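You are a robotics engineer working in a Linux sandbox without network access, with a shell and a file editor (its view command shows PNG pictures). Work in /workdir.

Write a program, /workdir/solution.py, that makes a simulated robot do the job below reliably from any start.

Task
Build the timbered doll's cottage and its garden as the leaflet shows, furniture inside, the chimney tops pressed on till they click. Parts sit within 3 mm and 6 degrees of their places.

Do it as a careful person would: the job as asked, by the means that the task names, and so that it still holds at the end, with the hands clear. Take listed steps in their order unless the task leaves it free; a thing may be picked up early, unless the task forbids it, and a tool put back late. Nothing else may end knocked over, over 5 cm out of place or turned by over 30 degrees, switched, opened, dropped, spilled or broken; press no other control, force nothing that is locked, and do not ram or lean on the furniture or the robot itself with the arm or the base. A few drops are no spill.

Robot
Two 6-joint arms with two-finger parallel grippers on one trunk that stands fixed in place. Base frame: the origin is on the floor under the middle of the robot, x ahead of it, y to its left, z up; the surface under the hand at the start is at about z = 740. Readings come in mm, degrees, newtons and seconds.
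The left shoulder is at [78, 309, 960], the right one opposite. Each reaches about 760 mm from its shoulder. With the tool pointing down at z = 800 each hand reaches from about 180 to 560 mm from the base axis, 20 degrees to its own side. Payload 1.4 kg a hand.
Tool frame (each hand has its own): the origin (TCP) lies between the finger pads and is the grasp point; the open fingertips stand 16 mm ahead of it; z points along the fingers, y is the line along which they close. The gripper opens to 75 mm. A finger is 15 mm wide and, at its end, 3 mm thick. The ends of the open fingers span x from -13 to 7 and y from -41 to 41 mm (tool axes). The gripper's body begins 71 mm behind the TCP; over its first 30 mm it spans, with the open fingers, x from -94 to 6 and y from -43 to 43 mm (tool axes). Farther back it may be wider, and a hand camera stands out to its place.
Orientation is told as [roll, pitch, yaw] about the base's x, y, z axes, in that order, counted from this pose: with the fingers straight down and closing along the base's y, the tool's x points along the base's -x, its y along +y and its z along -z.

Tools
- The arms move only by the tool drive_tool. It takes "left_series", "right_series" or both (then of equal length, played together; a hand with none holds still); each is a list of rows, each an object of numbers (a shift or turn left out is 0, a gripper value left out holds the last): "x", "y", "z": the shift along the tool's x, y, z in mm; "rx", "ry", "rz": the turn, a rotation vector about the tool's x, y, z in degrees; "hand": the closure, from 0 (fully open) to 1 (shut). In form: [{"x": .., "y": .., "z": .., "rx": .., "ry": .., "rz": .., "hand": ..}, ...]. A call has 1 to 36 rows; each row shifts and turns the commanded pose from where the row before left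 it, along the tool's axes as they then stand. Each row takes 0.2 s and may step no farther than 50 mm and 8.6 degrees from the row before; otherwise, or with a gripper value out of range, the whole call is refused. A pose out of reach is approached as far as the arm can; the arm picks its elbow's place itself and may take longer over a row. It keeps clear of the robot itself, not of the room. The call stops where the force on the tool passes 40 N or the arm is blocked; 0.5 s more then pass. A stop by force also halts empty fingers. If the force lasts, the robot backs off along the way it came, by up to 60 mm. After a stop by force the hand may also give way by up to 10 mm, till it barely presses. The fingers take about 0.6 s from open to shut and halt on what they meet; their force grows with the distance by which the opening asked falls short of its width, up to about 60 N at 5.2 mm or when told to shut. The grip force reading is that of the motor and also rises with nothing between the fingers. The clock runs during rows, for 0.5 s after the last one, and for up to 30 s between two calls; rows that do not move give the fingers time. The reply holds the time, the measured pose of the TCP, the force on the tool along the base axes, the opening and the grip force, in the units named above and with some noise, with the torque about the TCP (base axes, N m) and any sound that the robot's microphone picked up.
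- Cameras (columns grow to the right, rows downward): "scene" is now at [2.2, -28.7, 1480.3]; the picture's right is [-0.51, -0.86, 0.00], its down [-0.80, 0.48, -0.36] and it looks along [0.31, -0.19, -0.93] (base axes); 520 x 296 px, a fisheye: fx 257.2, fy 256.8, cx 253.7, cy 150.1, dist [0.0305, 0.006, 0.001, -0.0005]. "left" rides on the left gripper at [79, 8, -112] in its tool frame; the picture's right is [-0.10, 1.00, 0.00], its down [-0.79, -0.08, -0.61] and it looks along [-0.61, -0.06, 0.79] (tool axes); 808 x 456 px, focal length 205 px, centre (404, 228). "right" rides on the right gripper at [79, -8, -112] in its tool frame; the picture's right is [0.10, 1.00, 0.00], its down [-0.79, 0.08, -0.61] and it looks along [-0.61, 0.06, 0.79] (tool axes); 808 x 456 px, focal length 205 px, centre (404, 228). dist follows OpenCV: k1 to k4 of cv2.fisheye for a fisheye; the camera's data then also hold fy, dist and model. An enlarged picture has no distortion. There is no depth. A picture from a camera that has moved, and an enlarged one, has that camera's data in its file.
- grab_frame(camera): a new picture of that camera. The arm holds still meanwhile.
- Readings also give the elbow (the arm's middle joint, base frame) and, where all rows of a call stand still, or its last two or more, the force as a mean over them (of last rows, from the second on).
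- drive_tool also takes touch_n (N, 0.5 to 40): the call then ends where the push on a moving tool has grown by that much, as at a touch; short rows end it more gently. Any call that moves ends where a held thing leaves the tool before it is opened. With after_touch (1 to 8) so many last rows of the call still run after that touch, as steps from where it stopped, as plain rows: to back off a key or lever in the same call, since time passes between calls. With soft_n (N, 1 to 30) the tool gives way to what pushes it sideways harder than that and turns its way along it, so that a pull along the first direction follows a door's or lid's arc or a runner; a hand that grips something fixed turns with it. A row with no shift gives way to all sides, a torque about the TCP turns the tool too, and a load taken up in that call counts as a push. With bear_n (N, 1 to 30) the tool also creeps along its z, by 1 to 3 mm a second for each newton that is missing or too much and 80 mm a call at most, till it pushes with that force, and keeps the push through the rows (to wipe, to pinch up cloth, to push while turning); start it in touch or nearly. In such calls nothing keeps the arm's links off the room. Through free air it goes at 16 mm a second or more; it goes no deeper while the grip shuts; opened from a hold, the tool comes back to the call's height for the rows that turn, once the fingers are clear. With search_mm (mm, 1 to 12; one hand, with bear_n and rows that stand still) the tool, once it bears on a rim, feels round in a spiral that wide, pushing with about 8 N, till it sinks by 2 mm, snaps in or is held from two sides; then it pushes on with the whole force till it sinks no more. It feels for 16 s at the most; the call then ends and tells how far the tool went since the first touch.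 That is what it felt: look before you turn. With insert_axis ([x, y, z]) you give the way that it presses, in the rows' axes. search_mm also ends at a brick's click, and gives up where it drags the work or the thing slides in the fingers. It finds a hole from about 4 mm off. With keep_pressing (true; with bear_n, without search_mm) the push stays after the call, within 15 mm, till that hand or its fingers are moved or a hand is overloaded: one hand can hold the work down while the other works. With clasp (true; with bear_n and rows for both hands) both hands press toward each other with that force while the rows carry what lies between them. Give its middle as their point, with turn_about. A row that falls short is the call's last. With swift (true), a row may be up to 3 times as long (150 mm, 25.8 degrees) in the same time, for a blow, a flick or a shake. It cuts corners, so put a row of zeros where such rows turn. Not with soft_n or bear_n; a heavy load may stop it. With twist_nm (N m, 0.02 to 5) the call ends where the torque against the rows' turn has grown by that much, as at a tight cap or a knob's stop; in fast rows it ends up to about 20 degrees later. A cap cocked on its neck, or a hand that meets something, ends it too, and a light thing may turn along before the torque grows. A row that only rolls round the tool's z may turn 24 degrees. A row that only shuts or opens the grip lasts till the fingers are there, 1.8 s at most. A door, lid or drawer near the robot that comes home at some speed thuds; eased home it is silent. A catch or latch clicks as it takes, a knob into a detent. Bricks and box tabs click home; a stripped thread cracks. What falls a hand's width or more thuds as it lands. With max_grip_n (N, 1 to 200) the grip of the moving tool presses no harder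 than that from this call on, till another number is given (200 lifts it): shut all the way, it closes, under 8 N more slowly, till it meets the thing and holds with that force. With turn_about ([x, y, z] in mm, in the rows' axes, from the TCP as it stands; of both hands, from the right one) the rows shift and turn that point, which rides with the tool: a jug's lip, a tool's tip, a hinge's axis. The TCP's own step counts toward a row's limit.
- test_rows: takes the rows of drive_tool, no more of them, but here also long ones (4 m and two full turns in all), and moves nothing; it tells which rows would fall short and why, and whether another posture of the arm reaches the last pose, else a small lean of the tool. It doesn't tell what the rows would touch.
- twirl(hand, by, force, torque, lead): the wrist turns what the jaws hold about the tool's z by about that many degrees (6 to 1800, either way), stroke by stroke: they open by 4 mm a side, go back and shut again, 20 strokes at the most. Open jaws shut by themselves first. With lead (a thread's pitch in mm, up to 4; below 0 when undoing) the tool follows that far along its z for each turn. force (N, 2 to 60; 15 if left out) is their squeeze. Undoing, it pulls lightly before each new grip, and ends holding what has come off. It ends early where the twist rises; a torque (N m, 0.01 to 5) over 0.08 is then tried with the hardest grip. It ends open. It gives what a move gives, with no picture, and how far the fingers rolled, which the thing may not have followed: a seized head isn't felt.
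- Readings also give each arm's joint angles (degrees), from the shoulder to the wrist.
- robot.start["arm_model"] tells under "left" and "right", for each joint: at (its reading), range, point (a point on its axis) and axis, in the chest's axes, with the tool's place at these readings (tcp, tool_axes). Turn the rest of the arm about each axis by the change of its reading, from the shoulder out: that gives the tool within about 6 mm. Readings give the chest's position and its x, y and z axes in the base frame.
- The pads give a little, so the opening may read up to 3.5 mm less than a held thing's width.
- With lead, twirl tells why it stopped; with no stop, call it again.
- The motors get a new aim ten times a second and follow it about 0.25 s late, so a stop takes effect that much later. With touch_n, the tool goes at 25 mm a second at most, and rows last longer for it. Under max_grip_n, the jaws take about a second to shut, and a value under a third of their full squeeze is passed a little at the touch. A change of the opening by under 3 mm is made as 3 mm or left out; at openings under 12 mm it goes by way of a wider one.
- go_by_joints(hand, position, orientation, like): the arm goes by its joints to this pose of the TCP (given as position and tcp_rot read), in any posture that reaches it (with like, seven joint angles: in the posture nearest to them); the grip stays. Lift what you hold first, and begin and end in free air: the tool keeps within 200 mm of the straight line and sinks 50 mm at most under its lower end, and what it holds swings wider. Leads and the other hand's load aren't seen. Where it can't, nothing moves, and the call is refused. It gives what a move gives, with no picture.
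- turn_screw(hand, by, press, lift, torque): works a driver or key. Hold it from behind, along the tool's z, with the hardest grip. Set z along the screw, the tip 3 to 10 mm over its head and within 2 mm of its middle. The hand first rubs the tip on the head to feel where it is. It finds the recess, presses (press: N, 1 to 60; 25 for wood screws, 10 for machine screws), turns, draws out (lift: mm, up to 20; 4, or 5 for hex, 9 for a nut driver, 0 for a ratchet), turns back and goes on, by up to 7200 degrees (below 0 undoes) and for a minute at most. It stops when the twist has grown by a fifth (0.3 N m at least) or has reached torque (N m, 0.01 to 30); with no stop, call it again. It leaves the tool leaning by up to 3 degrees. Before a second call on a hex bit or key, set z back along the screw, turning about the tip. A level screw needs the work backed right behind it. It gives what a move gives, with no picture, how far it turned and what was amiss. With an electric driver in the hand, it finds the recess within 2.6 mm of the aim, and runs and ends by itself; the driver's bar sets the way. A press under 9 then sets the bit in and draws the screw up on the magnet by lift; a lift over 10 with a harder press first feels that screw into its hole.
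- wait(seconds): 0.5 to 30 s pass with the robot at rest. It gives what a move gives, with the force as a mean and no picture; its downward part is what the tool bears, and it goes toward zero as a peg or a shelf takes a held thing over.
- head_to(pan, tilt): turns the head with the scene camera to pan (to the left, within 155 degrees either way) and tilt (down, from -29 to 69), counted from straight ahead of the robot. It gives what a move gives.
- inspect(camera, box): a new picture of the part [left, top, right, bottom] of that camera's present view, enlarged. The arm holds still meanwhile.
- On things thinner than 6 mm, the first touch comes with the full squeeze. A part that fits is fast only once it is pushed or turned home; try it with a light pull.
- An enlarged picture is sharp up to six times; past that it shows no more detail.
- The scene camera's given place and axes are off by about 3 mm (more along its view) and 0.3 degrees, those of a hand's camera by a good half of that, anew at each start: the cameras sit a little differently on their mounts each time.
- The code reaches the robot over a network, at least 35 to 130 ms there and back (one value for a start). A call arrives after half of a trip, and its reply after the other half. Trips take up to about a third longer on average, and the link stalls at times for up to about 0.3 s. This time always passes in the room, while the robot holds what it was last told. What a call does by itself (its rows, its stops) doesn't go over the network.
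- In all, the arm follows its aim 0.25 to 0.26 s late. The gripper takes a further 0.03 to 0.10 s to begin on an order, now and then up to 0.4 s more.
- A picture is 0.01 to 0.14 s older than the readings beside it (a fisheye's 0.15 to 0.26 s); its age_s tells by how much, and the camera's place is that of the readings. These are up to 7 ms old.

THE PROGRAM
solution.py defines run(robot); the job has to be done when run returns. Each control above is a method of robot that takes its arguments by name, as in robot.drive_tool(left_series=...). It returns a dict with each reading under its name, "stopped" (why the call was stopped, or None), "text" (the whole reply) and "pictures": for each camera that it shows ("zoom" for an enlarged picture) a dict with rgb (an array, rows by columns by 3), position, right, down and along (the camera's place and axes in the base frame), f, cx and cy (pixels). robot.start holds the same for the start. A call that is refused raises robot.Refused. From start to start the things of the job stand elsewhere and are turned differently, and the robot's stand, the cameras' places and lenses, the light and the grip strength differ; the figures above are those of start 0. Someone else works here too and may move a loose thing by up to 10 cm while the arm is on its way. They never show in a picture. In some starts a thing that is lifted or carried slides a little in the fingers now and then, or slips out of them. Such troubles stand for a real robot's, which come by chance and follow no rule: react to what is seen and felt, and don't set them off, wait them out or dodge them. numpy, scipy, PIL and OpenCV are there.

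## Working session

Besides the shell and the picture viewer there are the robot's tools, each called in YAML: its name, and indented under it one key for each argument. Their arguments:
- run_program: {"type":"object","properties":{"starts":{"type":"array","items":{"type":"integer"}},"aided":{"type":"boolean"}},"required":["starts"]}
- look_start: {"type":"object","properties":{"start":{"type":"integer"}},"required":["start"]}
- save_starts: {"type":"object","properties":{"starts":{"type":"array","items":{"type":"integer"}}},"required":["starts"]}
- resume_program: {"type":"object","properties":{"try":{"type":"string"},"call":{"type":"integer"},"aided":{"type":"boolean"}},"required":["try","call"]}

Start 0 reads:
clock: 0.0
left_position: [278.3, 443.6, 967.6]
left_tcp_rot: [0.6, 0.3, 0.2]
left_force: [0.1, 0.1, 0.2]
left_moment: [0.02, 0.0, -0.02]
left_gripper_width: 75.0
left_grasp_force: 0.0
left_joint angles: [-28.3, 6.0, 0.0, 101.2, 72.8, 90.7, -28.2]
left_elbow: [102.0, 321.8, 1222.9]
right_position: [345.0, -237.0, 969.6]
right_tcp_rot: [0.3, 0.6, 0.1]
right_force: [0.4, -0.5, 0.1]
right_moment: [0.02, 0.01, -0.01]
right_gripper_width: 75.0
right_grasp_force: 0.2
right_joint angles: [10.7, 14.2, 0.0, 90.9, 75.3, 89.6, 10.6]
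right_elbow: [143.0, -284.1, 1216.3]
chest position: [0.1, -0.1, 960.0]
chest axes: [[1.0, 0.0, 0.0], [0.0, 1.0, 0.0], [0.0, 0.0, 1.0]]
head pan, tilt: [-30.8, 68.6]
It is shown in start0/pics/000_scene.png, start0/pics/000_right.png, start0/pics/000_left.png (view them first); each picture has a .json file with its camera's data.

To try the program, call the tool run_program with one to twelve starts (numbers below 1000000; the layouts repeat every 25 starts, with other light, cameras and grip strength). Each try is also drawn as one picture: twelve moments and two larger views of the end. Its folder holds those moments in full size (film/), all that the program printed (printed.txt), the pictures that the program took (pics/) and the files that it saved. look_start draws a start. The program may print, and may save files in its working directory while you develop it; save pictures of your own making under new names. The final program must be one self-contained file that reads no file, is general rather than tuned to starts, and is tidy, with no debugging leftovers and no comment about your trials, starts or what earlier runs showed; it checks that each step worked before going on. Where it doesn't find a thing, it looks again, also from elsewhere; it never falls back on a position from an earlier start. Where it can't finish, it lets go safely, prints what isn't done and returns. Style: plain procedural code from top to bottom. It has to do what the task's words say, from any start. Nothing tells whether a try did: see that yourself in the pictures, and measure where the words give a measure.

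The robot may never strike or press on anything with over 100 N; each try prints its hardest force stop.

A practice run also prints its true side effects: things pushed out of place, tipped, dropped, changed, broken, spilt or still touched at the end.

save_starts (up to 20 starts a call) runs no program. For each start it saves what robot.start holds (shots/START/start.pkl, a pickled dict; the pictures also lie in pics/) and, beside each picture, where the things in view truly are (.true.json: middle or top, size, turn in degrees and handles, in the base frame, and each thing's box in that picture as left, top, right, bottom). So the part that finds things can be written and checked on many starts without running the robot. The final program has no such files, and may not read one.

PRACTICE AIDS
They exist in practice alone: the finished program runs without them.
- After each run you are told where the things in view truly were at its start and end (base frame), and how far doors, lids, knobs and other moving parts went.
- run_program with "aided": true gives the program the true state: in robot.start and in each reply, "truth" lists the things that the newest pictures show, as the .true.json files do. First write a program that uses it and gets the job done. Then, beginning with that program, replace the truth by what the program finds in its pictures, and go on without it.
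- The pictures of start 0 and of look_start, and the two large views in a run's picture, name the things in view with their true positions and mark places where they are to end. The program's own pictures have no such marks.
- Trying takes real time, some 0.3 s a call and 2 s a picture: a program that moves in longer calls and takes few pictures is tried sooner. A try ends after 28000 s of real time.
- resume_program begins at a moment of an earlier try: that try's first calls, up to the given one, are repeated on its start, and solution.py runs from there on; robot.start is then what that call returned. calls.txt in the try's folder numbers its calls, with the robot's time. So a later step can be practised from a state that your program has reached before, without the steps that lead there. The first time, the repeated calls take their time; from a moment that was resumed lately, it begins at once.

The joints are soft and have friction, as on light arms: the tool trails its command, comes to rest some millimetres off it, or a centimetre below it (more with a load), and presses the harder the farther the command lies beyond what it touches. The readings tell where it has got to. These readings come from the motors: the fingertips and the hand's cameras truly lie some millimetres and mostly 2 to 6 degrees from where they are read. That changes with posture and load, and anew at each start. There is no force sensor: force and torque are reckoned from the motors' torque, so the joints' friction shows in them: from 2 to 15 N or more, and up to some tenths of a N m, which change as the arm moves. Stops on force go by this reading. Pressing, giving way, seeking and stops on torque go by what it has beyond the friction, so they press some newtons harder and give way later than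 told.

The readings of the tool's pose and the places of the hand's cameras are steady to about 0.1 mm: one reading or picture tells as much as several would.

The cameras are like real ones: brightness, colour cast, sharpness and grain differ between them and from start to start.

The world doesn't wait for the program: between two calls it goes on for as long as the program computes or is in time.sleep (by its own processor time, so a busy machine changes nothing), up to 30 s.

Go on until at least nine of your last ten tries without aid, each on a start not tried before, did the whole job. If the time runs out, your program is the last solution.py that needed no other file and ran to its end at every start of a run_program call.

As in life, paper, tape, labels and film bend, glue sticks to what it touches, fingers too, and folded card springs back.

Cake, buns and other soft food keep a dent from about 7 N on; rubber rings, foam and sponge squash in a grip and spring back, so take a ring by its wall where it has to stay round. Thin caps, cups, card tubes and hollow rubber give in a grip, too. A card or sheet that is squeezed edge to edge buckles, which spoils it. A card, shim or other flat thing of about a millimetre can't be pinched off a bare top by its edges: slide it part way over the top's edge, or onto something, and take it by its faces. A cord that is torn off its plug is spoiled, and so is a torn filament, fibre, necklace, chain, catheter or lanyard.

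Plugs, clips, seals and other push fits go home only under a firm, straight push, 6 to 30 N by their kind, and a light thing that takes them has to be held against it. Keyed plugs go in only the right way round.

```bash
cd /workdir; ls -laR . | head -50; nproc; free -g; python3 -c "import numpy, scipy, cv2, PIL, sys; print(sys.version, numpy.__version__, scipy.__version__, cv2.__version__, PIL.__version__)"; cat start0/pics/*.json
```

```text
.:
total 16
drwxr-xr-x  4 agent agent 4096 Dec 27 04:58 .
drwxr-xr-x 22 root  root  4096 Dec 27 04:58 ..
drwxr-xr-x  2 agent agent 4096 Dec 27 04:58 pics
drwxr-xr-x  3 agent agent 4096 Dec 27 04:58 start0

./pics:
total 8
drwxr-xr-x 2 agent agent 4096 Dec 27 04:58 .
drwxr-xr-x 4 agent agent 4096 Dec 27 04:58 ..

./start0:
total 12
drwxr-xr-x 3 agent agent 4096 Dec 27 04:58 .
drwxr-xr-x 4 agent agent 4096 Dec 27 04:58 ..
drwxr-xr-x 2 agent agent 4096 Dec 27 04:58 pics

./start0/pics:
total 1252
drwxr-xr-x 2 agent agent   4096 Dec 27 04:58 .
drwxr-xr-x 3 agent agent   4096 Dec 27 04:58 ..
-rw-r--r-- 1 agent agent    196 Jan  1  1970 000_left.json
-rw-r--r-- 1 agent agent 493339 Jan  1  1970 000_left.png
-rw-r--r-- 1 agent agent    197 Jan  1  1970 000_right.json
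-rw-r--r-- 1 agent agent 515949 Jan  1  1970 000_right.png
-rw-r--r-- 1 agent agent    266 Jan  1  1970 000_scene.json
-rw-r--r-- 1 agent agent 246685 Jan  1  1970 000_scene.png
2
               total        used        free      shared  buff/cache   available
Mem:               3           0           3           0           0           3
Swap:              0           0           0
3.13.15 (main, Aug  5 2026, 12:25:43) [GCC 15.3.0] 2.3.5 1.16.1 4.12.0 12.3.0
{"position": [199.3, 449.1, 1080.6], "right": [0.0956, 0.9954, 0.0107], "down": [0.7908, -0.0824, 0.6064], "along": [0.6045, -0.0495, -0.795], "f": 205.0, "cx": 404.0, "cy": 228.0, "age_s": 0.041}{"position": [267.6, -244.7, 1082.8], "right": [-0.0982, 0.9951, 0.0072], "down": [0.7934, 0.0739, 0.6043], "along": [0.6008, 0.0651, -0.7968], "f": 205.0, "cx": 404.0, "cy": 228.0, "age_s": 0.032}{"position": [2.2, -28.7, 1480.3], "right": [-0.5118, -0.8591, 0.0], "down": [-0.8, 0.4765, -0.3647], "along": [0.3133, -0.1866, -0.9311], "f": 257.2, "cx": 253.7, "cy": 150.1, "fy": 256.8, "dist": [0.0305, 0.006, 0.001, -0.0005], "model": "fisheye", "age_s": 0.197}
```

View /workdir/start0/pics/000_scene.png

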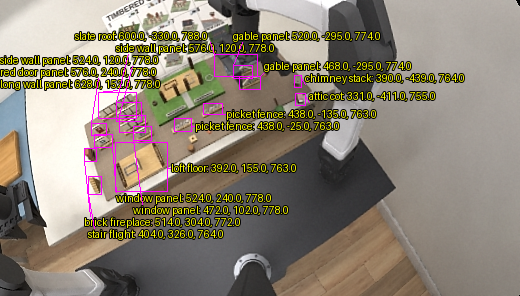

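View /workdir/start0/pics/000_right.png

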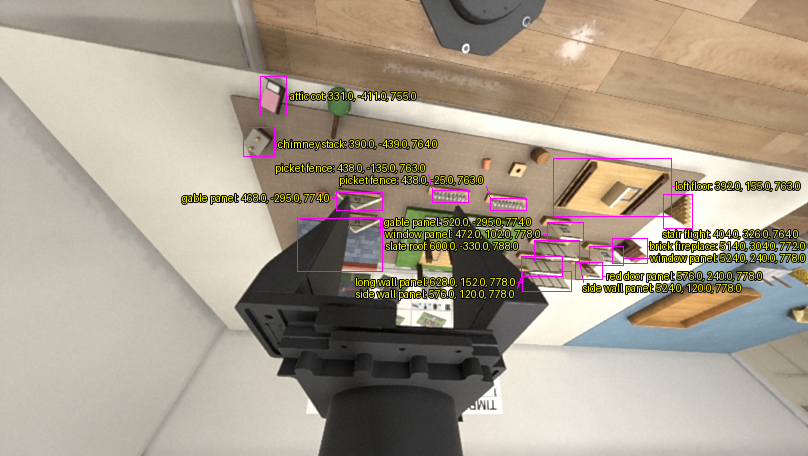

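View /workdir/start0/pics/000_left.png

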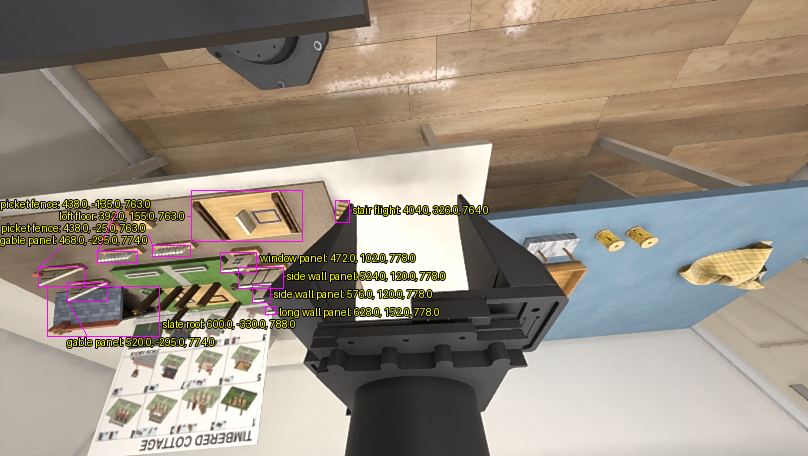

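save_starts:
  starts: [0,1,2,3,4,5,6,7,8,9,10,11,12,13,14,15,16,17,18,19]

```text
shots/0: start.pkl, pics/000_scene.true.json, pics/000_right.true.json, pics/000_left.true.json
shots/1: start.pkl, pics/000_scene.true.json, pics/000_right.true.json, pics/000_left.true.json
shots/2: start.pkl, pics/000_scene.true.json, pics/000_right.true.json, pics/000_left.true.json
shots/3: start.pkl, pics/000_scene.true.json, pics/000_right.true.json, pics/000_left.true.json
shots/4: start.pkl, pics/000_scene.true.json, pics/000_right.true.json, pics/000_left.true.json
shots/5: start.pkl, pics/000_scene.true.json, pics/000_right.true.json, pics/000_left.true.json
shots/6: start.pkl, pics/000_scene.true.json, pics/000_right.true.json, pics/000_left.true.json
shots/7: start.pkl, pics/000_scene.true.json, pics/000_right.true.json, pics/000_left.true.json
shots/8: start.pkl, pics/000_scene.true.json, pics/000_right.true.json, pics/000_left.true.json
shots/9: start.pkl, pics/000_scene.true.json, pics/000_right.true.json, pics/000_left.true.json
shots/10: start.pkl, pics/000_scene.true.json, pics/000_right.true.json, pics/000_left.true.json
shots/11: start.pkl, pics/000_scene.true.json, pics/000_right.true.json, pics/000_left.true.json
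shots/12: start.pkl, pics/000_scene.true.json, pics/000_right.true.json, pics/000_left.true.json
shots/13: start.pkl, pics/000_scene.true.json, pics/000_right.true.json, pics/000_left.true.json
shots/14: start.pkl, pics/000_scene.true.json, pics/000_right.true.json, pics/000_left.true.json
shots/15: start.pkl, pics/000_scene.true.json, pics/000_right.true.json, pics/000_left.true.json
shots/16: start.pkl, pics/000_scene.true.json, pics/000_right.true.json, pics/000_left.true.json
shots/17: start.pkl, pics/000_scene.true.json, pics/000_right.true.json, pics/000_left.true.json
shots/18: start.pkl, pics/000_scene.true.json, pics/000_right.true.json, pics/000_left.true.json
shots/19: start.pkl, pics/000_scene.true.json, pics/000_right.true.json, pics/000_left.true.json
```

look_start:
  start: 1

```text
clock: 0.0
left_position: [329.0, 223.1, 970.8]
left_tcp_rot: [0.3, -1.0, 0.0]
left_force: [0.3, -0.9, 0.2]
left_moment: [-0.02, 0.01, 0.01]
left_gripper_width: 75.0
left_grasp_force: 0.0
left_joint angles: [14.1, 10.2, 0.0, 95.4, 73.5, 90.5, 14.1]
left_elbow: [125.0, 284.1, 1220.2]
right_position: [261.1, -84.0, 1002.3]
right_tcp_rot: [0.0, -0.5, 0.2]
right_force: [-0.3, -0.1, 0.4]
right_moment: [0.06, 0.01, 0.02]
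right_gripper_width: 75.0
right_grasp_force: 0.0
right_joint angles: [41.6, 11.8, 0.0, 86.4, 81.4, 90.3, 41.4]
right_elbow: [115.2, -251.2, 1218.0]
chest position: [-0.1, 0.1, 960.0]
chest axes: [[1.0, 0.0, 0.0], [0.0, 1.0, 0.0], [0.0, 0.0, 1.0]]
head pan, tilt: [2.7, 57.6]
pictures: runs/002_start1/pics/000_scene.png, runs/002_start1/pics/000_right.png, runs/002_start1/pics/000_left.png
```

```bash
cd /workdir; ls -R shots/0; for f in shots/0/pics/*.true.json; do echo $f; cat $f; echo; done; python3 -c "
import pickle
s=pickle.load(open('shots/0/start.pkl','rb'))
for k,v in s.items():
    if k=='pictures':
        for c,p in v.items(): print(c,{a:(b if a!='rgb' else b.shape) for a,b in p.items()})
    else: print(k,repr(v))
"
```

```text
shots/0:
pics
start.pkl

shots/0/pics:
000_left.json
000_left.png
000_left.true.json
000_right.json
000_right.png
000_right.true.json
000_scene.json
000_scene.png
000_scene.true.json
shots/0/pics/000_left.true.json
{"time_s": 0.0, "things": [{"name": "long wall panel", "centre": [628.0, 152.0, 778.0], "size": [134.0, 4.0, 58.0], "yaw": -90.0, "tilt": 0, "foot_top_z": [749.0, 806.0], "box": [265, 306, 275, 314]}, {"name": "red door panel", "centre": [576.0, 240.0, 778.0], "size": [34.0, 4.0, 58.0], "yaw": -90.0, "tilt": 0, "foot_top_z": [749.0, 806.0]}, {"name": "side wall panel", "centre": [524.0, 120.0, 778.0], "size": [74.0, 4.0, 58.0], "yaw": -90.0, "tilt": 0, "foot_top_z": [749.0, 806.0], "box": [238, 267, 283, 288]}, {"name": "window panel", "centre": [524.0, 240.0, 778.0], "size": [44.0, 4.0, 58.0], "yaw": -90.0, "tilt": 0, "foot_top_z": [749.0, 806.0]}, {"name": "side wall panel", "centre": [576.0, 120.0, 778.0], "size": [74.0, 4.0, 58.0], "yaw": -90.0, "tilt": 0, "foot_top_z": [749.0, 806.0], "box": [252, 285, 270, 302]}, {"name":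 "window panel", "centre": [472.0, 102.0, 778.0], "size": [44.0, 4.0, 58.0], "yaw": -90.0, "tilt": 0, "foot_top_z": [749.0, 806.0], "box": [220, 252, 256, 272]}, {"name": "brick fireplace", "centre": [514.0, 304.0, 772.0], "size": [16.0, 36.0, 46.0], "yaw": -99.0, "tilt": 0, "foot_top_z": [749.0, 795.0]}, {"name": "stair flight", "centre": [404.0, 326.0, 764.0], "size": [42.0, 18.0, 49.0], "yaw": 161.0, "tilt": 0, "foot_top_z": [740.0, 789.0], "box": [335, 200, 349, 222]}, {"name": "loft floor", "centre": [392.0, 155.0, 763.0], "size": [156.0, 96.0, 29.0], "yaw": -90.0, "tilt": 0, "foot_top_z": [749.0, 778.0], "box": [191, 190, 302, 241]}, {"name": "gable panel", "centre": [468.0, -295.0, 774.0], "size": [82.0, 4.0, 48.0], "yaw": -90.0, "tilt": 0, "foot_top_z": [749.0, 798.0], "box": [38, 267, 84, 286]}, {"name": "gable panel", "centre": [520.0, -295.0, 774.0], "size": [82.0, 4.0, 48.0], "yaw": -90.0, "tilt": 0, "foot_top_z": [749.0, 798.0], "box": [67, 282, 107, 301]}, {"name": "attic cot", "centre": [331.0, -411.0, 755.0], "size": [36.0, 20.0, 17.0], "yaw": -20.0, "tilt": 20, "foot_top_z": [740.0, 770.0]}, {"name": "slate roof", "centre": [600.0, -330.0, 788.0], "size": [164.0, 114.0, 78.0], "yaw": -90.0, "tilt": 0, "foot_top_z": [749.0, 827.0], "box": [47, 286, 159, 336]}, {"name": "chimney stack", "centre": [390.0, -439.0, 764.0], "size": [34.0, 22.0, 31.0], "yaw": 139.0, "tilt": 0, "foot_top_z": [749.0, 780.0]}, {"name": "picket fence", "centre": [438.0, -25.0, 763.0], "size": [62.0, 4.0, 29.0], "yaw": -90.0, "tilt": 0, "foot_top_z": [749.0, 778.0], "box": [152, 245, 190, 256]}, {"name": "picket fence", "centre": [438.0, -135.0, 763.0], "size": [62.0, 4.0, 29.0], "yaw": -90.0, "tilt": 0, "foot_top_z": [749.0, 778.0], "box": [97, 251, 137, 262]}]}
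shots/0/pics/000_right.true.json
{"time_s": 0.0, "things": [{"name": "long wall panel", "centre": [628.0, 152.0, 778.0], "size": [134.0, 4.0, 58.0], "yaw": -90.0, "tilt": 0, "foot_top_z": [749.0, 806.0], "box": [522, 271, 571, 291]}, {"name": "red door panel", "centre": [576.0, 240.0, 778.0], "size": [34.0, 4.0, 58.0], "yaw": -90.0, "tilt": 0, "foot_top_z": [749.0, 806.0], "box": [575, 262, 602, 279]}, {"name": "side wall panel", "centre": [524.0, 120.0, 778.0], "size": [74.0, 4.0, 58.0], "yaw": -90.0, "tilt": 0, "foot_top_z": [749.0, 806.0], "box": [534, 240, 579, 261]}, {"name": "window panel", "centre": [524.0, 240.0, 778.0], "size": [44.0, 4.0, 58.0], "yaw": -90.0, "tilt": 0, "foot_top_z": [749.0, 806.0], "box": [589, 246, 623, 265]}, {"name": "side wall panel", "centre": [576.0, 120.0, 778.0], "size": [74.0, 4.0, 58.0], "yaw": -90.0, "tilt": 0, "foot_top_z": [749.0, 806.0], "box": [521, 256, 562, 276]}, {"name": "window panel", "centre": [472.0, 102.0, 778.0], "size": [44.0, 4.0, 58.0], "yaw": -90.0, "tilt": 0, "foot_top_z": [749.0, 806.0], "box": [547, 222, 583, 241]}, {"name": "brick fireplace", "centre": [514.0, 304.0, 772.0], "size": [16.0, 36.0, 46.0], "yaw": -99.0, "tilt": 0, "foot_top_z": [749.0, 795.0], "box": [612, 238, 647, 263]}, {"name": "stair flight", "centre": [404.0, 326.0, 764.0], "size": [42.0, 18.0, 49.0], "yaw": 161.0, "tilt": 0, "foot_top_z": [740.0, 789.0], "box": [663, 194, 692, 228]}, {"name": "loft floor", "centre": [392.0, 155.0, 763.0], "size": [156.0, 96.0, 29.0], "yaw": -90.0, "tilt": 0, "foot_top_z": [749.0, 778.0], "box": [553, 158, 671, 216]}, {"name": "gable panel", "centre": [468.0, -295.0, 774.0], "size": [82.0, 4.0, 48.0], "yaw": -90.0, "tilt": 0, "foot_top_z": [749.0, 798.0], "box": [336, 192, 382, 210]}, {"name": "gable panel",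 "centre": [520.0, -295.0, 774.0], "size": [82.0, 4.0, 48.0], "yaw": -90.0, "tilt": 0, "foot_top_z": [749.0, 798.0], "box": [349, 217, 380, 233]}, {"name": "attic cot", "centre": [331.0, -411.0, 755.0], "size": [36.0, 20.0, 17.0], "yaw": -20.0, "tilt": 20, "foot_top_z": [740.0, 770.0], "box": [260, 76, 286, 115]}, {"name": "slate roof", "centre": [600.0, -330.0, 788.0], "size": [164.0, 114.0, 78.0], "yaw": -90.0, "tilt": 0, "foot_top_z": [749.0, 827.0], "box": [297, 218, 382, 271]}, {"name": "chimney stack", "centre": [390.0, -439.0, 764.0], "size": [34.0, 22.0, 31.0], "yaw": 139.0, "tilt": 0, "foot_top_z": [749.0, 780.0], "box": [243, 127, 274, 156]}, {"name": "picket fence", "centre": [438.0, -25.0, 763.0], "size": [62.0, 4.0, 29.0], "yaw": -90.0, "tilt": 0, "foot_top_z": [749.0, 778.0], "box": [490, 198, 526, 210]}, {"name": "picket fence", "centre": [438.0, -135.0, 763.0], "size": [62.0, 4.0, 29.0], "yaw": -90.0, "tilt": 0, "foot_top_z": [749.0, 778.0], "box": [432, 190, 468, 202]}]}
shots/0/pics/000_scene.true.json
{"time_s": 0.0, "things": [{"name": "long wall panel", "centre": [628.0, 152.0, 778.0], "size": [134.0, 4.0, 58.0], "yaw": -90.0, "tilt": 0, "foot_top_z": [749.0, 806.0], "box": [98, 92, 136, 118]}, {"name": "red door panel", "centre": [576.0, 240.0, 778.0], "size": [34.0, 4.0, 58.0], "yaw": -90.0, "tilt": 0, "foot_top_z": [749.0, 806.0], "box": [91, 123, 106, 135]}, {"name": "side wall panel", "centre": [524.0, 120.0, 778.0], "size": [74.0, 4.0, 58.0], "yaw": -90.0, "tilt": 0, "foot_top_z": [749.0, 806.0], "box": [119, 115, 145, 132]}, {"name": "window panel", "centre": [524.0, 240.0, 778.0], "size": [44.0, 4.0, 58.0], "yaw": -90.0, "tilt": 0, "foot_top_z": [749.0, 806.0], "box": [94, 134, 112, 147]}, {"name": "side wall panel", "centre": [576.0, 120.0,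 778.0], "size": [74.0, 4.0, 58.0], "yaw": -90.0, "tilt": 0, "foot_top_z": [749.0, 806.0], "box": [116, 102, 141, 121]}, {"name": "window panel", "centre": [472.0, 102.0, 778.0], "size": [44.0, 4.0, 58.0], "yaw": -90.0, "tilt": 0, "foot_top_z": [749.0, 806.0], "box": [133, 126, 151, 140]}, {"name": "brick fireplace", "centre": [514.0, 304.0, 772.0], "size": [16.0, 36.0, 46.0], "yaw": -99.0, "tilt": 0, "foot_top_z": [749.0, 795.0], "box": [84, 148, 96, 161]}, {"name": "stair flight", "centre": [404.0, 326.0, 764.0], "size": [42.0, 18.0, 49.0], "yaw": 161.0, "tilt": 0, "foot_top_z": [740.0, 789.0], "box": [88, 176, 101, 194]}, {"name": "loft floor", "centre": [392.0, 155.0, 763.0], "size": [156.0, 96.0, 29.0], "yaw": -90.0, "tilt": 0, "foot_top_z": [749.0, 778.0], "box": [115, 142, 167, 191]}, {"name": "gable panel", "centre": [468.0, -295.0, 774.0], "size": [82.0, 4.0, 48.0], "yaw": -90.0, "tilt": 0, "foot_top_z": [749.0, 798.0], "box": [239, 76, 260, 89]}, {"name": "gable panel", "centre": [520.0, -295.0, 774.0], "size": [82.0, 4.0, 48.0], "yaw": -90.0, "tilt": 0, "foot_top_z": [749.0, 798.0], "box": [233, 65, 252, 78]}, {"name": "attic cot", "centre": [331.0, -411.0, 755.0], "size": [36.0, 20.0, 17.0], "yaw": -20.0, "tilt": 20, "foot_top_z": [740.0, 770.0], "box": [295, 93, 305, 105]}, {"name": "slate roof", "centre": [600.0, -330.0, 788.0], "size": [164.0, 114.0, 78.0], "yaw": -90.0, "tilt": 0, "foot_top_z": [749.0, 827.0], "box": [214, 54, 257, 76]}, {"name": "chimney stack", "centre": [390.0, -439.0, 764.0], "size": [34.0, 22.0, 31.0], "yaw": 139.0, "tilt": 0, "foot_top_z": [749.0, 780.0], "box": [294, 75, 301, 87]}, {"name": "picket fence", "centre": [438.0, -25.0, 763.0], "size": [62.0, 4.0, 29.0], "yaw": -90.0, "tilt": 0, "foot_top_z": [749.0, 778.0], "box": [174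, 118, 191, 131]}, {"name": "picket fence", "centre": [438.0, -135.0, 763.0], "size": [62.0, 4.0, 29.0], "yaw": -90.0, "tilt": 0, "foot_top_z": [749.0, 778.0], "box": [203, 103, 222, 114]}]}
stopped None
text 'clock: 0.0\nleft_position: [278.3, 443.6, 967.6]\nleft_tcp_rot: [0.6, 0.3, 0.2]\nleft_force: [0.1, 0.1, 0.2]\nleft_moment: [0.02, 0.0, -0.02]\nleft_gripper_width: 75.0\nleft_grasp_force: 0.0\nleft_joint angles: [-28.3, 6.0, 0.0, 101.2, 72.8, 90.7, -28.2]\nleft_elbow: [102.0, 321.8, 1222.9]\nright_position: [345.0, -237.0, 969.6]\nright_tcp_rot: [0.3, 0.6, 0.1]\nright_force: [0.4, -0.5, 0.1]\nright_moment: [0.02, 0.01, -0.01]\nright_gripper_width: 75.0\nright_grasp_force: 0.2\nright_joint angles: [10.7, 14.2, 0.0, 90.9, 75.3, 89.6, 10.6]\nright_elbow: [143.0, -284.1, 1216.3]\nchest position: [0.1, -0.1, 960.0]\nchest axes: [[1.0, 0.0, 0.0], [0.0, 1.0, 0.0], [0.0, 0.0, 1.0]]\nhead pan, tilt: [-30.8, 68.6]'
clock 0.0
left_position [278.3, 443.6, 967.6]
left_tcp_rot [0.6, 0.3, 0.2]
left_force [0.1, 0.1, 0.2]
left_moment [0.02, 0.0, -0.02]
left_gripper_width 75.0
left_grasp_force 0.0
left_joint angles [-28.3, 6.0, 0.0, 101.2, 72.8, 90.7, -28.2]
left_elbow [102.0, 321.8, 1222.9]
right_position [345.0, -237.0, 969.6]
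right_tcp_rot [0.3, 0.6, 0.1]
right_force [0.4, -0.5, 0.1]
right_moment [0.02, 0.01, -0.01]
right_gripper_width 75.0
right_grasp_force 0.2
right_joint angles [10.7, 14.2, 0.0, 90.9, 75.3, 89.6, 10.6]
right_elbow [143.0, -284.1, 1216.3]
chest position [0.1, -0.1, 960.0]
chest axes [[1.0, 0.0, 0.0], [0.0, 1.0, 0.0], [0.0, 0.0, 1.0]]
head pan, tilt [-30.8, 68.6]
scene {'position': array([   2.2,  -28.7, 1480.3]), 'right': array([-0.5118, -0.8591,  0.    ]), 'down': array([-0.8   ,  0.4765, -0.3647]), 'along': array([ 0.3133, -0.1866, -0.9311]), 'f': 257.2, 'cx': 253.7, 'cy': 150.1, 'fy': 256.8, 'dist': array([ 0.0305,  0.006 ,  0.001 , -0.0005]), 'model': 'fisheye', 'age_s': 0.197, 'rgb': (296, 520, 3)}
right {'position': array([ 267.6, -244.7, 1082.8]), 'right': array([-0.0982,  0.9951,  0.0072]), 'down': array([0.7934, 0.0739, 0.6043]), 'along': array([ 0.6008,  0.0651, -0.7968]), 'f': 205.0, 'cx': 404.0, 'cy': 228.0, 'age_s': 0.032, 'rgb': (456, 808, 3)}
left {'position': array([ 199.3,  449.1, 1080.6]), 'right': array([0.0956, 0.9954, 0.0107]), 'down': array([ 0.7908, -0.0824,  0.6064]), 'along': array([ 0.6045, -0.0495, -0.795 ]), 'f': 205.0, 'cx': 404.0, 'cy': 228.0, 'age_s': 0.041, 'rgb': (456, 808, 3)}
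arm_model {'left': {'at': [-28.34, 5.95, 0.0, 101.22, 72.81, 90.67, -28.18], 'range': [[-148.0, 173.0], [-88.0, 118.0], [0.0, 0.0], [2.0, 175.0], [-88.0, 88.0], [2.0, 178.0], [-118.0, 118.0]], 'point': [[60.0, 300.0, -40.9], [77.6, 309.5, 0.0], [77.6, 309.5, 0.0], [101.7, 322.5, 262.6], [323.3, 442.0, 247.6], [358.1, 460.8, 173.6], [323.2, 442.4, 138.3]], 'axis': [[0.0, 0.0, -1.0], [-0.4747, 0.8802, 0.0], [0.0, 0.0, 0.0], [-0.4747, 0.8802, 0.0], [-0.4747, 0.8802, 0.0], [0.8802, 0.4747, 0.0003], [0.0053, -0.0104, 0.9999]], 'slides': [False, False, False, False, False, False, False], 'tcp': [278.5, 443.6, 7.5], 'tool_axes': [[-1.0, -0.0028, 0.0052], [-0.0027, 0.9999, 0.0104], [-0.0053, 0.0104, -0.9999]]}, 'right': {'at': [10.68, 14.25, 0.0, 90.93, 75.33, 89.59, 10.57], 'range': [[-148.0, 173.0], [-88.0, 118.0], [0.0, 0.0], [2.0, 175.0], [-88.0, 88.0], [2.0, 178.0], [-118.0, 118.0]], 'point': [[60.0, -300.0, -40.9], [79.6, -296.3, 0.0], [79.6, -296.3, 0.0], [143.5, -284.2, 255.9], [391.3, -237.5, 249.7], [429.5, -230.3, 175.3], [390.3, -237.5, 140.4]], 'axis': [[0.0, 0.0, 1.0], [-0.1853, 0.9827, 0.0], [0.0, 0.0, 0.0], [-0.1853, 0.9827, 0.0], [-0.1853, 0.9827, 0.0], [-0.9827, -0.1853, 0.0089], [-0.01, 0.0055, -0.9999]], 'slides': [False, False, False, False, False, False, False], 'tcp': [345.0, -236.8, 9.8], 'tool_axes': [[-1.0, -0.0019, 0.01], [-0.0018, 1.0, 0.0055], [-0.01, 0.0055, -0.9999]]}}
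```

View /workdir/runs/002_start1/pics/000_scene.png

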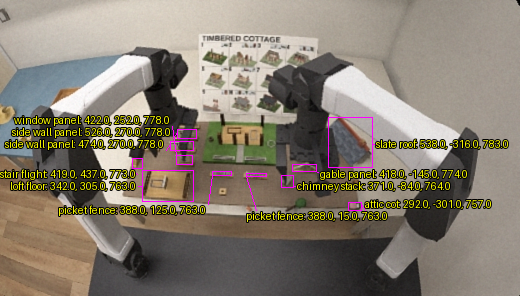

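```bash
cd /workdir; cat > tab.py <<'E'
import json,glob,pickle,sys
for s in range(25):
    try: st=pickle.load(open(f'shots/{s}/start.pkl','rb'))
    except: continue
    th={}
    for f in glob.glob(f'shots/{s}/pics/*.true.json'):
        for t in json.load(open(f))['things']:
            th[(t['name'],tuple(t['centre']))]=t
    print('==',s,st['left_position'],st['right_position'],st['head pan, tilt'],st['chest position'])
    for k in sorted(th):
        t=th[k]; print('   ',t['name'],t['centre'],t['size'],t['yaw'],t['tilt'],t['foot_top_z'],{a:b for a,b in t.items() if a not in('name','centre','size','yaw','tilt','foot_top_z','box')} or '')
E
python3 tab.py | head -150
```

```text
== 0 [278.3, 443.6, 967.6] [345.0, -237.0, 969.6] [-30.8, 68.6] [0.1, -0.1, 960.0]
    attic cot [331.0, -411.0, 755.0] [36.0, 20.0, 17.0] -20.0 20 [740.0, 770.0] 
    brick fireplace [514.0, 304.0, 772.0] [16.0, 36.0, 46.0] -99.0 0 [749.0, 795.0] 
    chimney stack [390.0, -439.0, 764.0] [34.0, 22.0, 31.0] 139.0 0 [749.0, 780.0] 
    gable panel [468.0, -295.0, 774.0] [82.0, 4.0, 48.0] -90.0 0 [749.0, 798.0] 
    gable panel [520.0, -295.0, 774.0] [82.0, 4.0, 48.0] -90.0 0 [749.0, 798.0] 
    loft floor [392.0, 155.0, 763.0] [156.0, 96.0, 29.0] -90.0 0 [749.0, 778.0] 
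    long wall panel [628.0, 152.0, 778.0] [134.0, 4.0, 58.0] -90.0 0 [749.0, 806.0] 
    picket fence [438.0, -135.0, 763.0] [62.0, 4.0, 29.0] -90.0 0 [749.0, 778.0] 
    picket fence [438.0, -25.0, 763.0] [62.0, 4.0, 29.0] -90.0 0 [749.0, 778.0] 
    red door panel [576.0, 240.0, 778.0] [34.0, 4.0, 58.0] -90.0 0 [749.0, 806.0] 
    side wall panel [524.0, 120.0, 778.0] [74.0, 4.0, 58.0] -90.0 0 [749.0, 806.0] 
    side wall panel [576.0, 120.0, 778.0] [74.0, 4.0, 58.0] -90.0 0 [749.0, 806.0] 
    slate roof [600.0, -330.0, 788.0] [164.0, 114.0, 78.0] -90.0 0 [749.0, 827.0] 
    stair flight [404.0, 326.0, 764.0] [42.0, 18.0, 49.0] 161.0 0 [740.0, 789.0] 
    window panel [472.0, 102.0, 778.0] [44.0, 4.0, 58.0] -90.0 0 [749.0, 806.0] 
    window panel [524.0, 240.0, 778.0] [44.0, 4.0, 58.0] -90.0 0 [749.0, 806.0] 
== 1 [329.0, 223.1, 970.8] [261.1, -84.0, 1002.3] [2.7, 57.6] [-0.1, 0.1, 960.0]
    attic cot [292.0, -301.0, 757.0] [36.0, 20.0, 17.0] 88.0 0 [749.0, 766.0] 
    brick fireplace [540.0, 441.0, 772.0] [16.0, 36.0, 46.0] 38.0 0 [749.0, 795.0] 
    chimney stack [371.0, -84.0, 764.0] [34.0, 22.0, 31.0] -34.0 0 [749.0, 780.0] 
    gable panel [418.0, -145.0, 774.0] [82.0, 4.0, 48.0] -90.0 0 [749.0, 798.0] 
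    gable panel [470.0, -145.0, 774.0] [82.0, 4.0, 48.0] -90.0 0 [749.0, 798.0] 
    loft floor [342.0, 305.0, 763.0] [156.0, 96.0, 29.0] -90.0 0 [749.0, 778.0] 
    long wall panel [578.0, 302.0, 778.0] [134.0, 4.0, 58.0] -90.0 0 [749.0, 806.0] 
    picket fence [388.0, 15.0, 763.0] [62.0, 4.0, 29.0] -90.0 0 [749.0, 778.0] 
    picket fence [388.0, 125.0, 763.0] [62.0, 4.0, 29.0] -90.0 0 [749.0, 778.0] 
    red door panel [526.0, 390.0, 778.0] [34.0, 4.0, 58.0] -90.0 0 [749.0, 806.0] 
    side wall panel [474.0, 270.0, 778.0] [74.0, 4.0, 58.0] -90.0 0 [749.0, 806.0] 
    side wall panel [526.0, 270.0, 778.0] [74.0, 4.0, 58.0] -90.0 0 [749.0, 806.0] 
    slate roof [538.0, -316.0, 783.0] [164.0, 114.0, 78.0] -147.0 5 [740.0, 827.0] 
    stair flight [419.0, 437.0, 773.0] [42.0, 18.0, 49.0] 165.0 0 [749.0, 798.0] 
    window panel [422.0, 252.0, 778.0] [44.0, 4.0, 58.0] -90.0 0 [749.0, 806.0] 
    window panel [474.0, 390.0, 778.0] [44.0, 4.0, 58.0] -90.0 0 [749.0, 806.0] 
== 2 [295.3, 155.5, 969.8] [256.8, -461.6, 1023.9] [4.8, 57.2] [-0.0, 0.1, 959.9]
    attic cot [374.0, -236.0, 757.0] [36.0, 20.0, 17.0] 163.0 0 [749.0, 766.0] 
    brick fireplace [654.0, 246.0, 772.0] [16.0, 36.0, 46.0] -174.0 0 [749.0, 795.0] 
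    chimney stack [349.0, -282.0, 764.0] [34.0, 22.0, 31.0] -93.0 0 [749.0, 780.0] 
    gable panel [468.0, -295.0, 774.0] [82.0, 4.0, 48.0] -90.0 0 [749.0, 798.0] 
    gable panel [520.0, -295.0, 774.0] [82.0, 4.0, 48.0] -90.0 0 [749.0, 798.0] 
    loft floor [392.0, 155.0, 763.0] [156.0, 96.0, 29.0] -90.0 0 [749.0, 778.0] 
    long wall panel [628.0, 152.0, 778.0] [134.0, 4.0, 58.0] -90.0 0 [749.0, 806.0] 
    picket fence [438.0, -135.0, 763.0] [62.0, 4.0, 29.0] -90.0 0 [749.0, 778.0] 
    picket fence [438.0, -25.0, 763.0] [62.0, 4.0, 29.0] -90.0 0 [749.0, 778.0] 
    red door panel [576.0, 240.0, 778.0] [34.0, 4.0, 58.0] -90.0 0 [749.0, 806.0] 
    side wall panel [524.0, 120.0, 778.0] [74.0, 4.0, 58.0] -90.0 0 [749.0, 806.0] 
    side wall panel [576.0, 120.0, 778.0] [74.0, 4.0, 58.0] -90.0 0 [749.0, 806.0] 
    slate roof [439.0, -442.0, 783.0] [164.0, 114.0, 78.0] -10.0 5 [740.0, 827.0] 
    stair flight [471.0, 243.0, 773.0] [42.0, 18.0, 49.0] -121.0 0 [749.0, 798.0] 
    window panel [472.0, 102.0, 778.0] [44.0, 4.0, 58.0] -90.0 0 [749.0, 806.0] 
    window panel [524.0, 240.0, 778.0] [44.0, 4.0, 58.0] -90.0 0 [749.0, 806.0] 
== 3 [304.4, 249.3, 993.8] [270.1, -40.1, 969.7] [24.2, 68.8] [-0.0, 0.1, 959.8]
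    attic cot [343.0, -62.0, 757.0] [36.0, 20.0, 17.0] 98.0 0 [749.0, 766.0] 
    brick fireplace [513.0, 457.0, 772.0] [16.0, 36.0, 46.0] 107.0 0 [749.0, 795.0] 
    chimney stack [314.0, -148.0, 764.0] [34.0, 22.0, 31.0] 72.0 0 [749.0, 780.0] 
    gable panel [368.0, -145.0, 774.0] [82.0, 4.0, 48.0] -90.0 0 [749.0, 798.0] 
    gable panel [420.0, -145.0, 774.0] [82.0, 4.0, 48.0] -90.0 0 [749.0, 798.0] 
    loft floor [292.0, 305.0, 763.0] [156.0, 96.0, 29.0] -90.0 0 [749.0, 778.0] 
    long wall panel [528.0, 302.0, 778.0] [134.0, 4.0, 58.0] -90.0 0 [749.0, 806.0] 
    picket fence [338.0, 15.0, 763.0] [62.0, 4.0, 29.0] -90.0 0 [749.0, 778.0] 
    picket fence [338.0, 125.0, 763.0] [62.0, 4.0, 29.0] -90.0 0 [749.0, 778.0] 
    red door panel [476.0, 390.0, 778.0] [34.0, 4.0, 58.0] -90.0 0 [749.0, 806.0] 
    side wall panel [424.0, 270.0, 778.0] [74.0, 4.0, 58.0] -90.0 0 [749.0, 806.0] 
    side wall panel [476.0, 270.0, 778.0] [74.0, 4.0, 58.0] -90.0 0 [749.0, 806.0] 
    slate roof [495.0, -299.0, 788.0] [164.0, 114.0, 78.0] 53.0 0 [749.0, 827.0] 
    stair flight [254.0, 83.0, 773.0] [42.0, 18.0, 49.0] 125.0 0 [749.0, 798.0] 
    window panel [372.0, 252.0, 778.0] [44.0, 4.0, 58.0] -90.0 0 [749.0, 806.0] 
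    window panel [424.0, 390.0, 778.0] [44.0, 4.0, 58.0] -90.0 0 [749.0, 806.0] 
== 4 [297.0, 155.1, 969.6] [322.6, -89.6, 969.7] [9.5, 44.2] [-0.0, -0.0, 960.1]
    attic cot [395.0, -328.0, 757.0] [36.0, 20.0, 17.0] 77.0 0 [749.0, 766.0] 
    brick fireplace [446.0, 373.0, 763.0] [16.0, 36.0, 46.0] 97.0 0 [740.0, 786.0] 
    chimney stack [242.0, -123.0, 764.0] [34.0, 22.0, 31.0] 49.0 0 [749.0, 780.0] 
    gable panel [368.0, -245.0, 774.0] [82.0, 4.0, 48.0] -90.0 0 [749.0, 798.0] 
    gable panel [420.0, -245.0, 774.0] [82.0, 4.0, 48.0] -90.0 0 [749.0, 798.0] 
    loft floor [304.0, 330.0, 763.0] [156.0, 96.0, 29.0] 165.0 0 [749.0, 778.0] 
    long wall panel [528.0, 202.0, 778.0] [134.0, 4.0, 58.0] -90.0 0 [749.0, 806.0] 
    picket fence [338.0, -85.0, 763.0] [62.0, 4.0, 29.0] -90.0 0 [749.0, 778.0] 
    picket fence [338.0, 25.0, 763.0] [62.0, 4.0, 29.0] -90.0 0 [749.0, 778.0] 
    red door panel [476.0, 290.0, 778.0] [34.0, 4.0, 58.0] -90.0 0 [749.0, 806.0] 
    side wall panel [424.0, 170.0, 778.0] [74.0, 4.0, 58.0] -90.0 0 [749.0, 806.0] 
    side wall panel [476.0, 170.0, 778.0] [74.0, 4.0, 58.0] -90.0 0 [749.0, 806.0] 
    slate roof [516.0, -365.0, 788.0] [164.0, 114.0, 78.0] 2.0 0 [749.0, 827.0] 
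    stair flight [508.0, 377.0, 770.0] [42.0, 18.0, 49.0] 52.0 16 [740.0, 799.0] 
    window panel [372.0, 152.0, 778.0] [44.0, 4.0, 58.0] -90.0 0 [749.0, 806.0] 
    window panel [424.0, 290.0, 778.0] [44.0, 4.0, 58.0] -90.0 0 [749.0, 806.0] 
== 5 [269.0, 55.8, 970.0] [309.9, -244.2, 1006.0] [-8.3, 68.8] [0.2, -0.1, 960.2]
    attic cot [387.0, -447.0, 757.0] [36.0, 20.0, 17.0] 106.0 0 [749.0, 766.0] 
    brick fireplace [425.0, 192.0, 772.0] [16.0, 36.0, 46.0] -99.0 0 [749.0, 795.0] 
    chimney stack [271.0, -416.0, 764.0] [34.0, 22.0, 31.0] -54.0 0 [749.0, 780.0] 
    gable panel [318.0, -295.0, 774.0] [82.0, 4.0, 48.0] -90.0 0 [749.0, 798.0] 
    gable panel [370.0, -295.0, 774.0] [82.0, 4.0, 48.0] -90.0 0 [749.0, 798.0] 
    loft floor [233.0, 110.0, 763.0] [156.0, 96.0, 29.0] 76.0 0 [749.0, 778.0] 
    long wall panel [478.0, 152.0, 778.0] [134.0, 4.0, 58.0] -90.0 0 [749.0, 806.0] 
    picket fence [288.0, -135.0, 763.0] [62.0, 4.0, 29.0] -90.0 0 [749.0, 778.0] 
    picket fence [288.0, -25.0, 763.0] [62.0, 4.0, 29.0] -90.0 0 [749.0, 778.0] 
    red door panel [426.0, 240.0, 778.0] [34.0, 4.0, 58.0] -90.0 0 [749.0, 806.0] 
    side wall panel [374.0, 120.0, 778.0] [74.0, 4.0, 58.0] -90.0 0 [749.0, 806.0] 
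    side wall panel [426.0, 120.0, 778.0] [74.0, 4.0, 58.0] -90.0 0 [749.0, 806.0] 
    slate roof [450.0, -330.0, 788.0] [164.0, 114.0, 78.0] -90.0 0 [749.0, 827.0] 
    stair flight [463.0, 276.0, 773.0] [42.0, 18.0, 49.0] -37.0 0 [749.0, 798.0] 
    window panel [322.0, 102.0, 778.0] [44.0, 4.0, 58.0] -90.0 0 [749.0, 806.0] 
    window panel [374.0, 240.0, 778.0] [44.0, 4.0, 58.0] -90.0 0 [749.0, 806.0] 
== 6 [328.1, 220.5, 968.5] [265.9, -63.7, 969.5] [-19.7, 46.0] [0.0, -0.2, 960.0]
    attic cot [236.0, -289.0, 756.0] [36.0, 20.0, 17.0] 125.0 27 [740.0, 773.0] 
    brick fireplace [365.0, 408.0, 772.0] [16.0, 36.0, 46.0] 26.0 0 [749.0, 795.0] 
    chimney stack [392.0, -357.0, 764.0] [34.0, 22.0, 31.0] 107.0 0 [749.0, 780.0] 
    gable panel [368.0, -195.0, 774.0] [82.0, 4.0, 48.0] -90.0 0 [749.0, 798.0] 
    gable panel [420.0, -195.0, 774.0] [82.0, 4.0, 48.0] -90.0 0 [749.0, 798.0] 
    loft floor [292.0, 255.0, 763.0] [156.0, 96.0, 29.0] -90.0 0 [749.0, 778.0] 
    long wall panel [528.0, 252.0, 778.0] [134.0, 4.0, 58.0] -90.0 0 [749.0, 806.0] 
    picket fence [338.0, -35.0, 763.0] [62.0, 4.0, 29.0] -90.0 0 [749.0, 778.0] 
    picket fence [338.0, 75.0, 763.0] [62.0, 4.0, 29.0] -90.0 0 [749.0, 778.0] 
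    red door panel [476.0, 340.0, 778.0] [34.0, 4.0, 58.0] -90.0 0 [749.0, 806.0] 
    side wall panel [424.0, 220.0, 778.0] [74.0, 4.0, 58.0] -90.0 0 [749.0, 806.0] 
    side wall panel [476.0, 220.0, 778.0] [74.0, 4.0, 58.0] -90.0 0 [749.0, 806.0] 
    slate roof [538.0, -296.0, 788.0] [164.0, 114.0, 78.0] 0.0 0 [749.0, 827.0] 
    stair flight [532.0, 360.0, 773.0] [42.0, 18.0, 49.0] -116.0 0 [749.0, 798.0] 
    window panel [372.0, 202.0, 778.0] [44.0, 4.0, 58.0] -90.0 0 [749.0, 806.0] 
    window panel [424.0, 340.0, 778.0] [44.0, 4.0, 58.0] -90.0 0 [749.0, 806.0] 
== 7 [274.4, 444.0, 967.2] [248.5, -478.6, 968.5] [-2.4, 59.2] [-0.1, 0.1, 959.9]
    attic cot [506.0, -456.0, 757.0] [36.0, 20.0, 17.0] -65.0 0 [749.0, 766.0] 
    brick fireplace [363.0, 16.0, 772.0] [16.0, 36.0, 46.0] 166.0 0 [749.0, 795.0] 
    chimney stack [407.0, -440.0, 764.0] [34.0, 22.0, 31.0] 31.0 0 [749.0, 780.0] 
    gable panel [468.0, -295.0, 774.0] [82.0, 4.0, 48.0] -90.0 0 [749.0, 798.0] 
    gable panel [520.0, -295.0, 774.0] [82.0, 4.0, 48.0] -90.0 0 [749.0, 798.0] 
    loft floor [392.0, 155.0, 763.0] [156.0, 96.0, 29.0] -90.0 0 [749.0, 778.0] 
    long wall panel [628.0, 152.0, 778.0] [134.0, 4.0, 58.0] -90.0 0 [749.0, 806.0] 
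    picket fence [438.0, -135.0, 763.0] [62.0, 4.0, 29.0] -90.0 0 [749.0, 778.0] 
    picket fence [438.0, -25.0, 763.0] [62.0, 4.0, 29.0] -90.0 0 [749.0, 778.0] 
    red door panel [576.0, 240.0, 778.0] [34.0, 4.0, 58.0] -90.0 0 [749.0, 806.0] 
    side wall panel [524.0, 120.0, 778.0] [74.0, 4.0, 58.0] -90.0 0 [749.0, 806.0] 
    side wall panel [576.0, 120.0, 778.0] [74.0, 4.0, 58.0] -90.0 0 [749.0, 806.0] 
    slate roof [621.0, -393.0, 783.0] [164.0, 114.0, 78.0] -87.0 5 [740.0, 827.0] 
    stair flight [524.0, 298.0, 773.0] [42.0, 18.0, 49.0] 66.0 0 [749.0, 798.0] 
    window panel [472.0, 102.0, 778.0] [44.0, 4.0, 58.0] -90.0 0 [749.0, 806.0] 
    window panel [524.0, 240.0, 778.0] [44.0, 4.0, 58.0] -90.0 0 [749.0, 806.0] 
== 8 [257.1, 87.4, 1005.5] [295.5, -154.7, 969.6] [-21.1, 61.2] [0.2, -0.1, 959.9]
    attic cot [211.0, -342.0, 757.0] [36.0, 20.0, 17.0] 64.0 0 [749.0, 766.0] 
    brick fireplace [339.0, 179.0, 772.0] [16.0, 36.0, 46.0] -87.0 0 [749.0, 795.0] 
    chimney stack [214.0, -498.0, 755.0] [34.0, 22.0, 31.0] 102.0 73 [734.0, 776.0] 
    gable panel [318.0, -295.0, 774.0] [82.0, 4.0, 48.0] -90.0 0 [749.0, 798.0] 
    gable panel [370.0, -295.0, 774.0] [82.0, 4.0, 48.0] -90.0 0 [749.0, 798.0] 
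    loft floor [242.0, 155.0, 763.0] [156.0, 96.0, 29.0] -90.0 0 [749.0, 778.0] 
    long wall panel [478.0, 152.0, 778.0] [134.0, 4.0, 58.0] -90.0 0 [749.0, 806.0] 
    picket fence [288.0, -135.0, 763.0] [62.0, 4.0, 29.0] -90.0 0 [749.0, 778.0] 
    picket fence [288.0, -25.0, 763.0] [62.0, 4.0, 29.0] -90.0 0 [749.0, 778.0] 
    red door panel [426.0, 240.0, 778.0] [34.0, 4.0, 58.0] -90.0 0 [749.0, 806.0] 
    side wall panel [374.0, 120.0, 778.0] [74.0, 4.0, 58.0] -90.0 0 [749.0, 806.0] 
    side wall panel [426.0, 120.0, 778.0] [74.0, 4.0, 58.0] -90.0 0 [749.0, 806.0] 
    slate roof [428.0, -428.0, 783.0] [164.0, 114.0, 78.0] 179.0 5 [740.0, 827.0] Traceback (most recent call last):
  File "/workdir/tab.py", line 11, in <module>
    t=th[k]; print('   ',t['name'],t['centre'],t['size'],t['yaw'],t['tilt'],t['foot_top_z'],{a:b for a,b in t.items() if a not in('name','centre','size','yaw','tilt','foot_top_z','box')} or '')
             ~~~~~^^^^^^^^^^^^^^^^^^^^^^^^^^^^^^^^^^^^^^^^^^^^^^^^^^^^^^^^^^^^^^^^^^^^^^^^^^^^^^^^^^^^^^^^^^^^^^^^^^^^^^^^^^^^^^^^^^^^^^^^^^^^^^^^^^^^^^^^^^^^^^^^^^^^^^^^^^^^^^^^^^^^^^^^^^^^^^^
BrokenPipeError: [Errno 32] Broken pipe
```

```bash
cd /workdir; cat > solution.py <<'E'
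import numpy as np
def run(robot):
    s=robot.start
    print(s.keys())
    print(s.get('truth'))
    r=robot.head_to(pan=2,tilt=45)
    print(r['text'])
    r=robot.grab_frame(camera='scene')
    print(r['text'], r.keys())
    r=robot.head_to(pan=2.7,tilt=57.6)
    for box in ([190,25,330,125],[195,30,265,80],[255,30,325,80],[195,70,265,120],[255,70,325,120],[195,115,285,170],[130,120,220,205],[200,155,290,215],[270,110,380,215]):
        r=robot.inspect(camera='scene',box=box)
        print(r['text'],{k:(v if k!='rgb' else v.shape) for k,v in r['pictures']['zoom'].items()})
E
```

```text
(no output)
```

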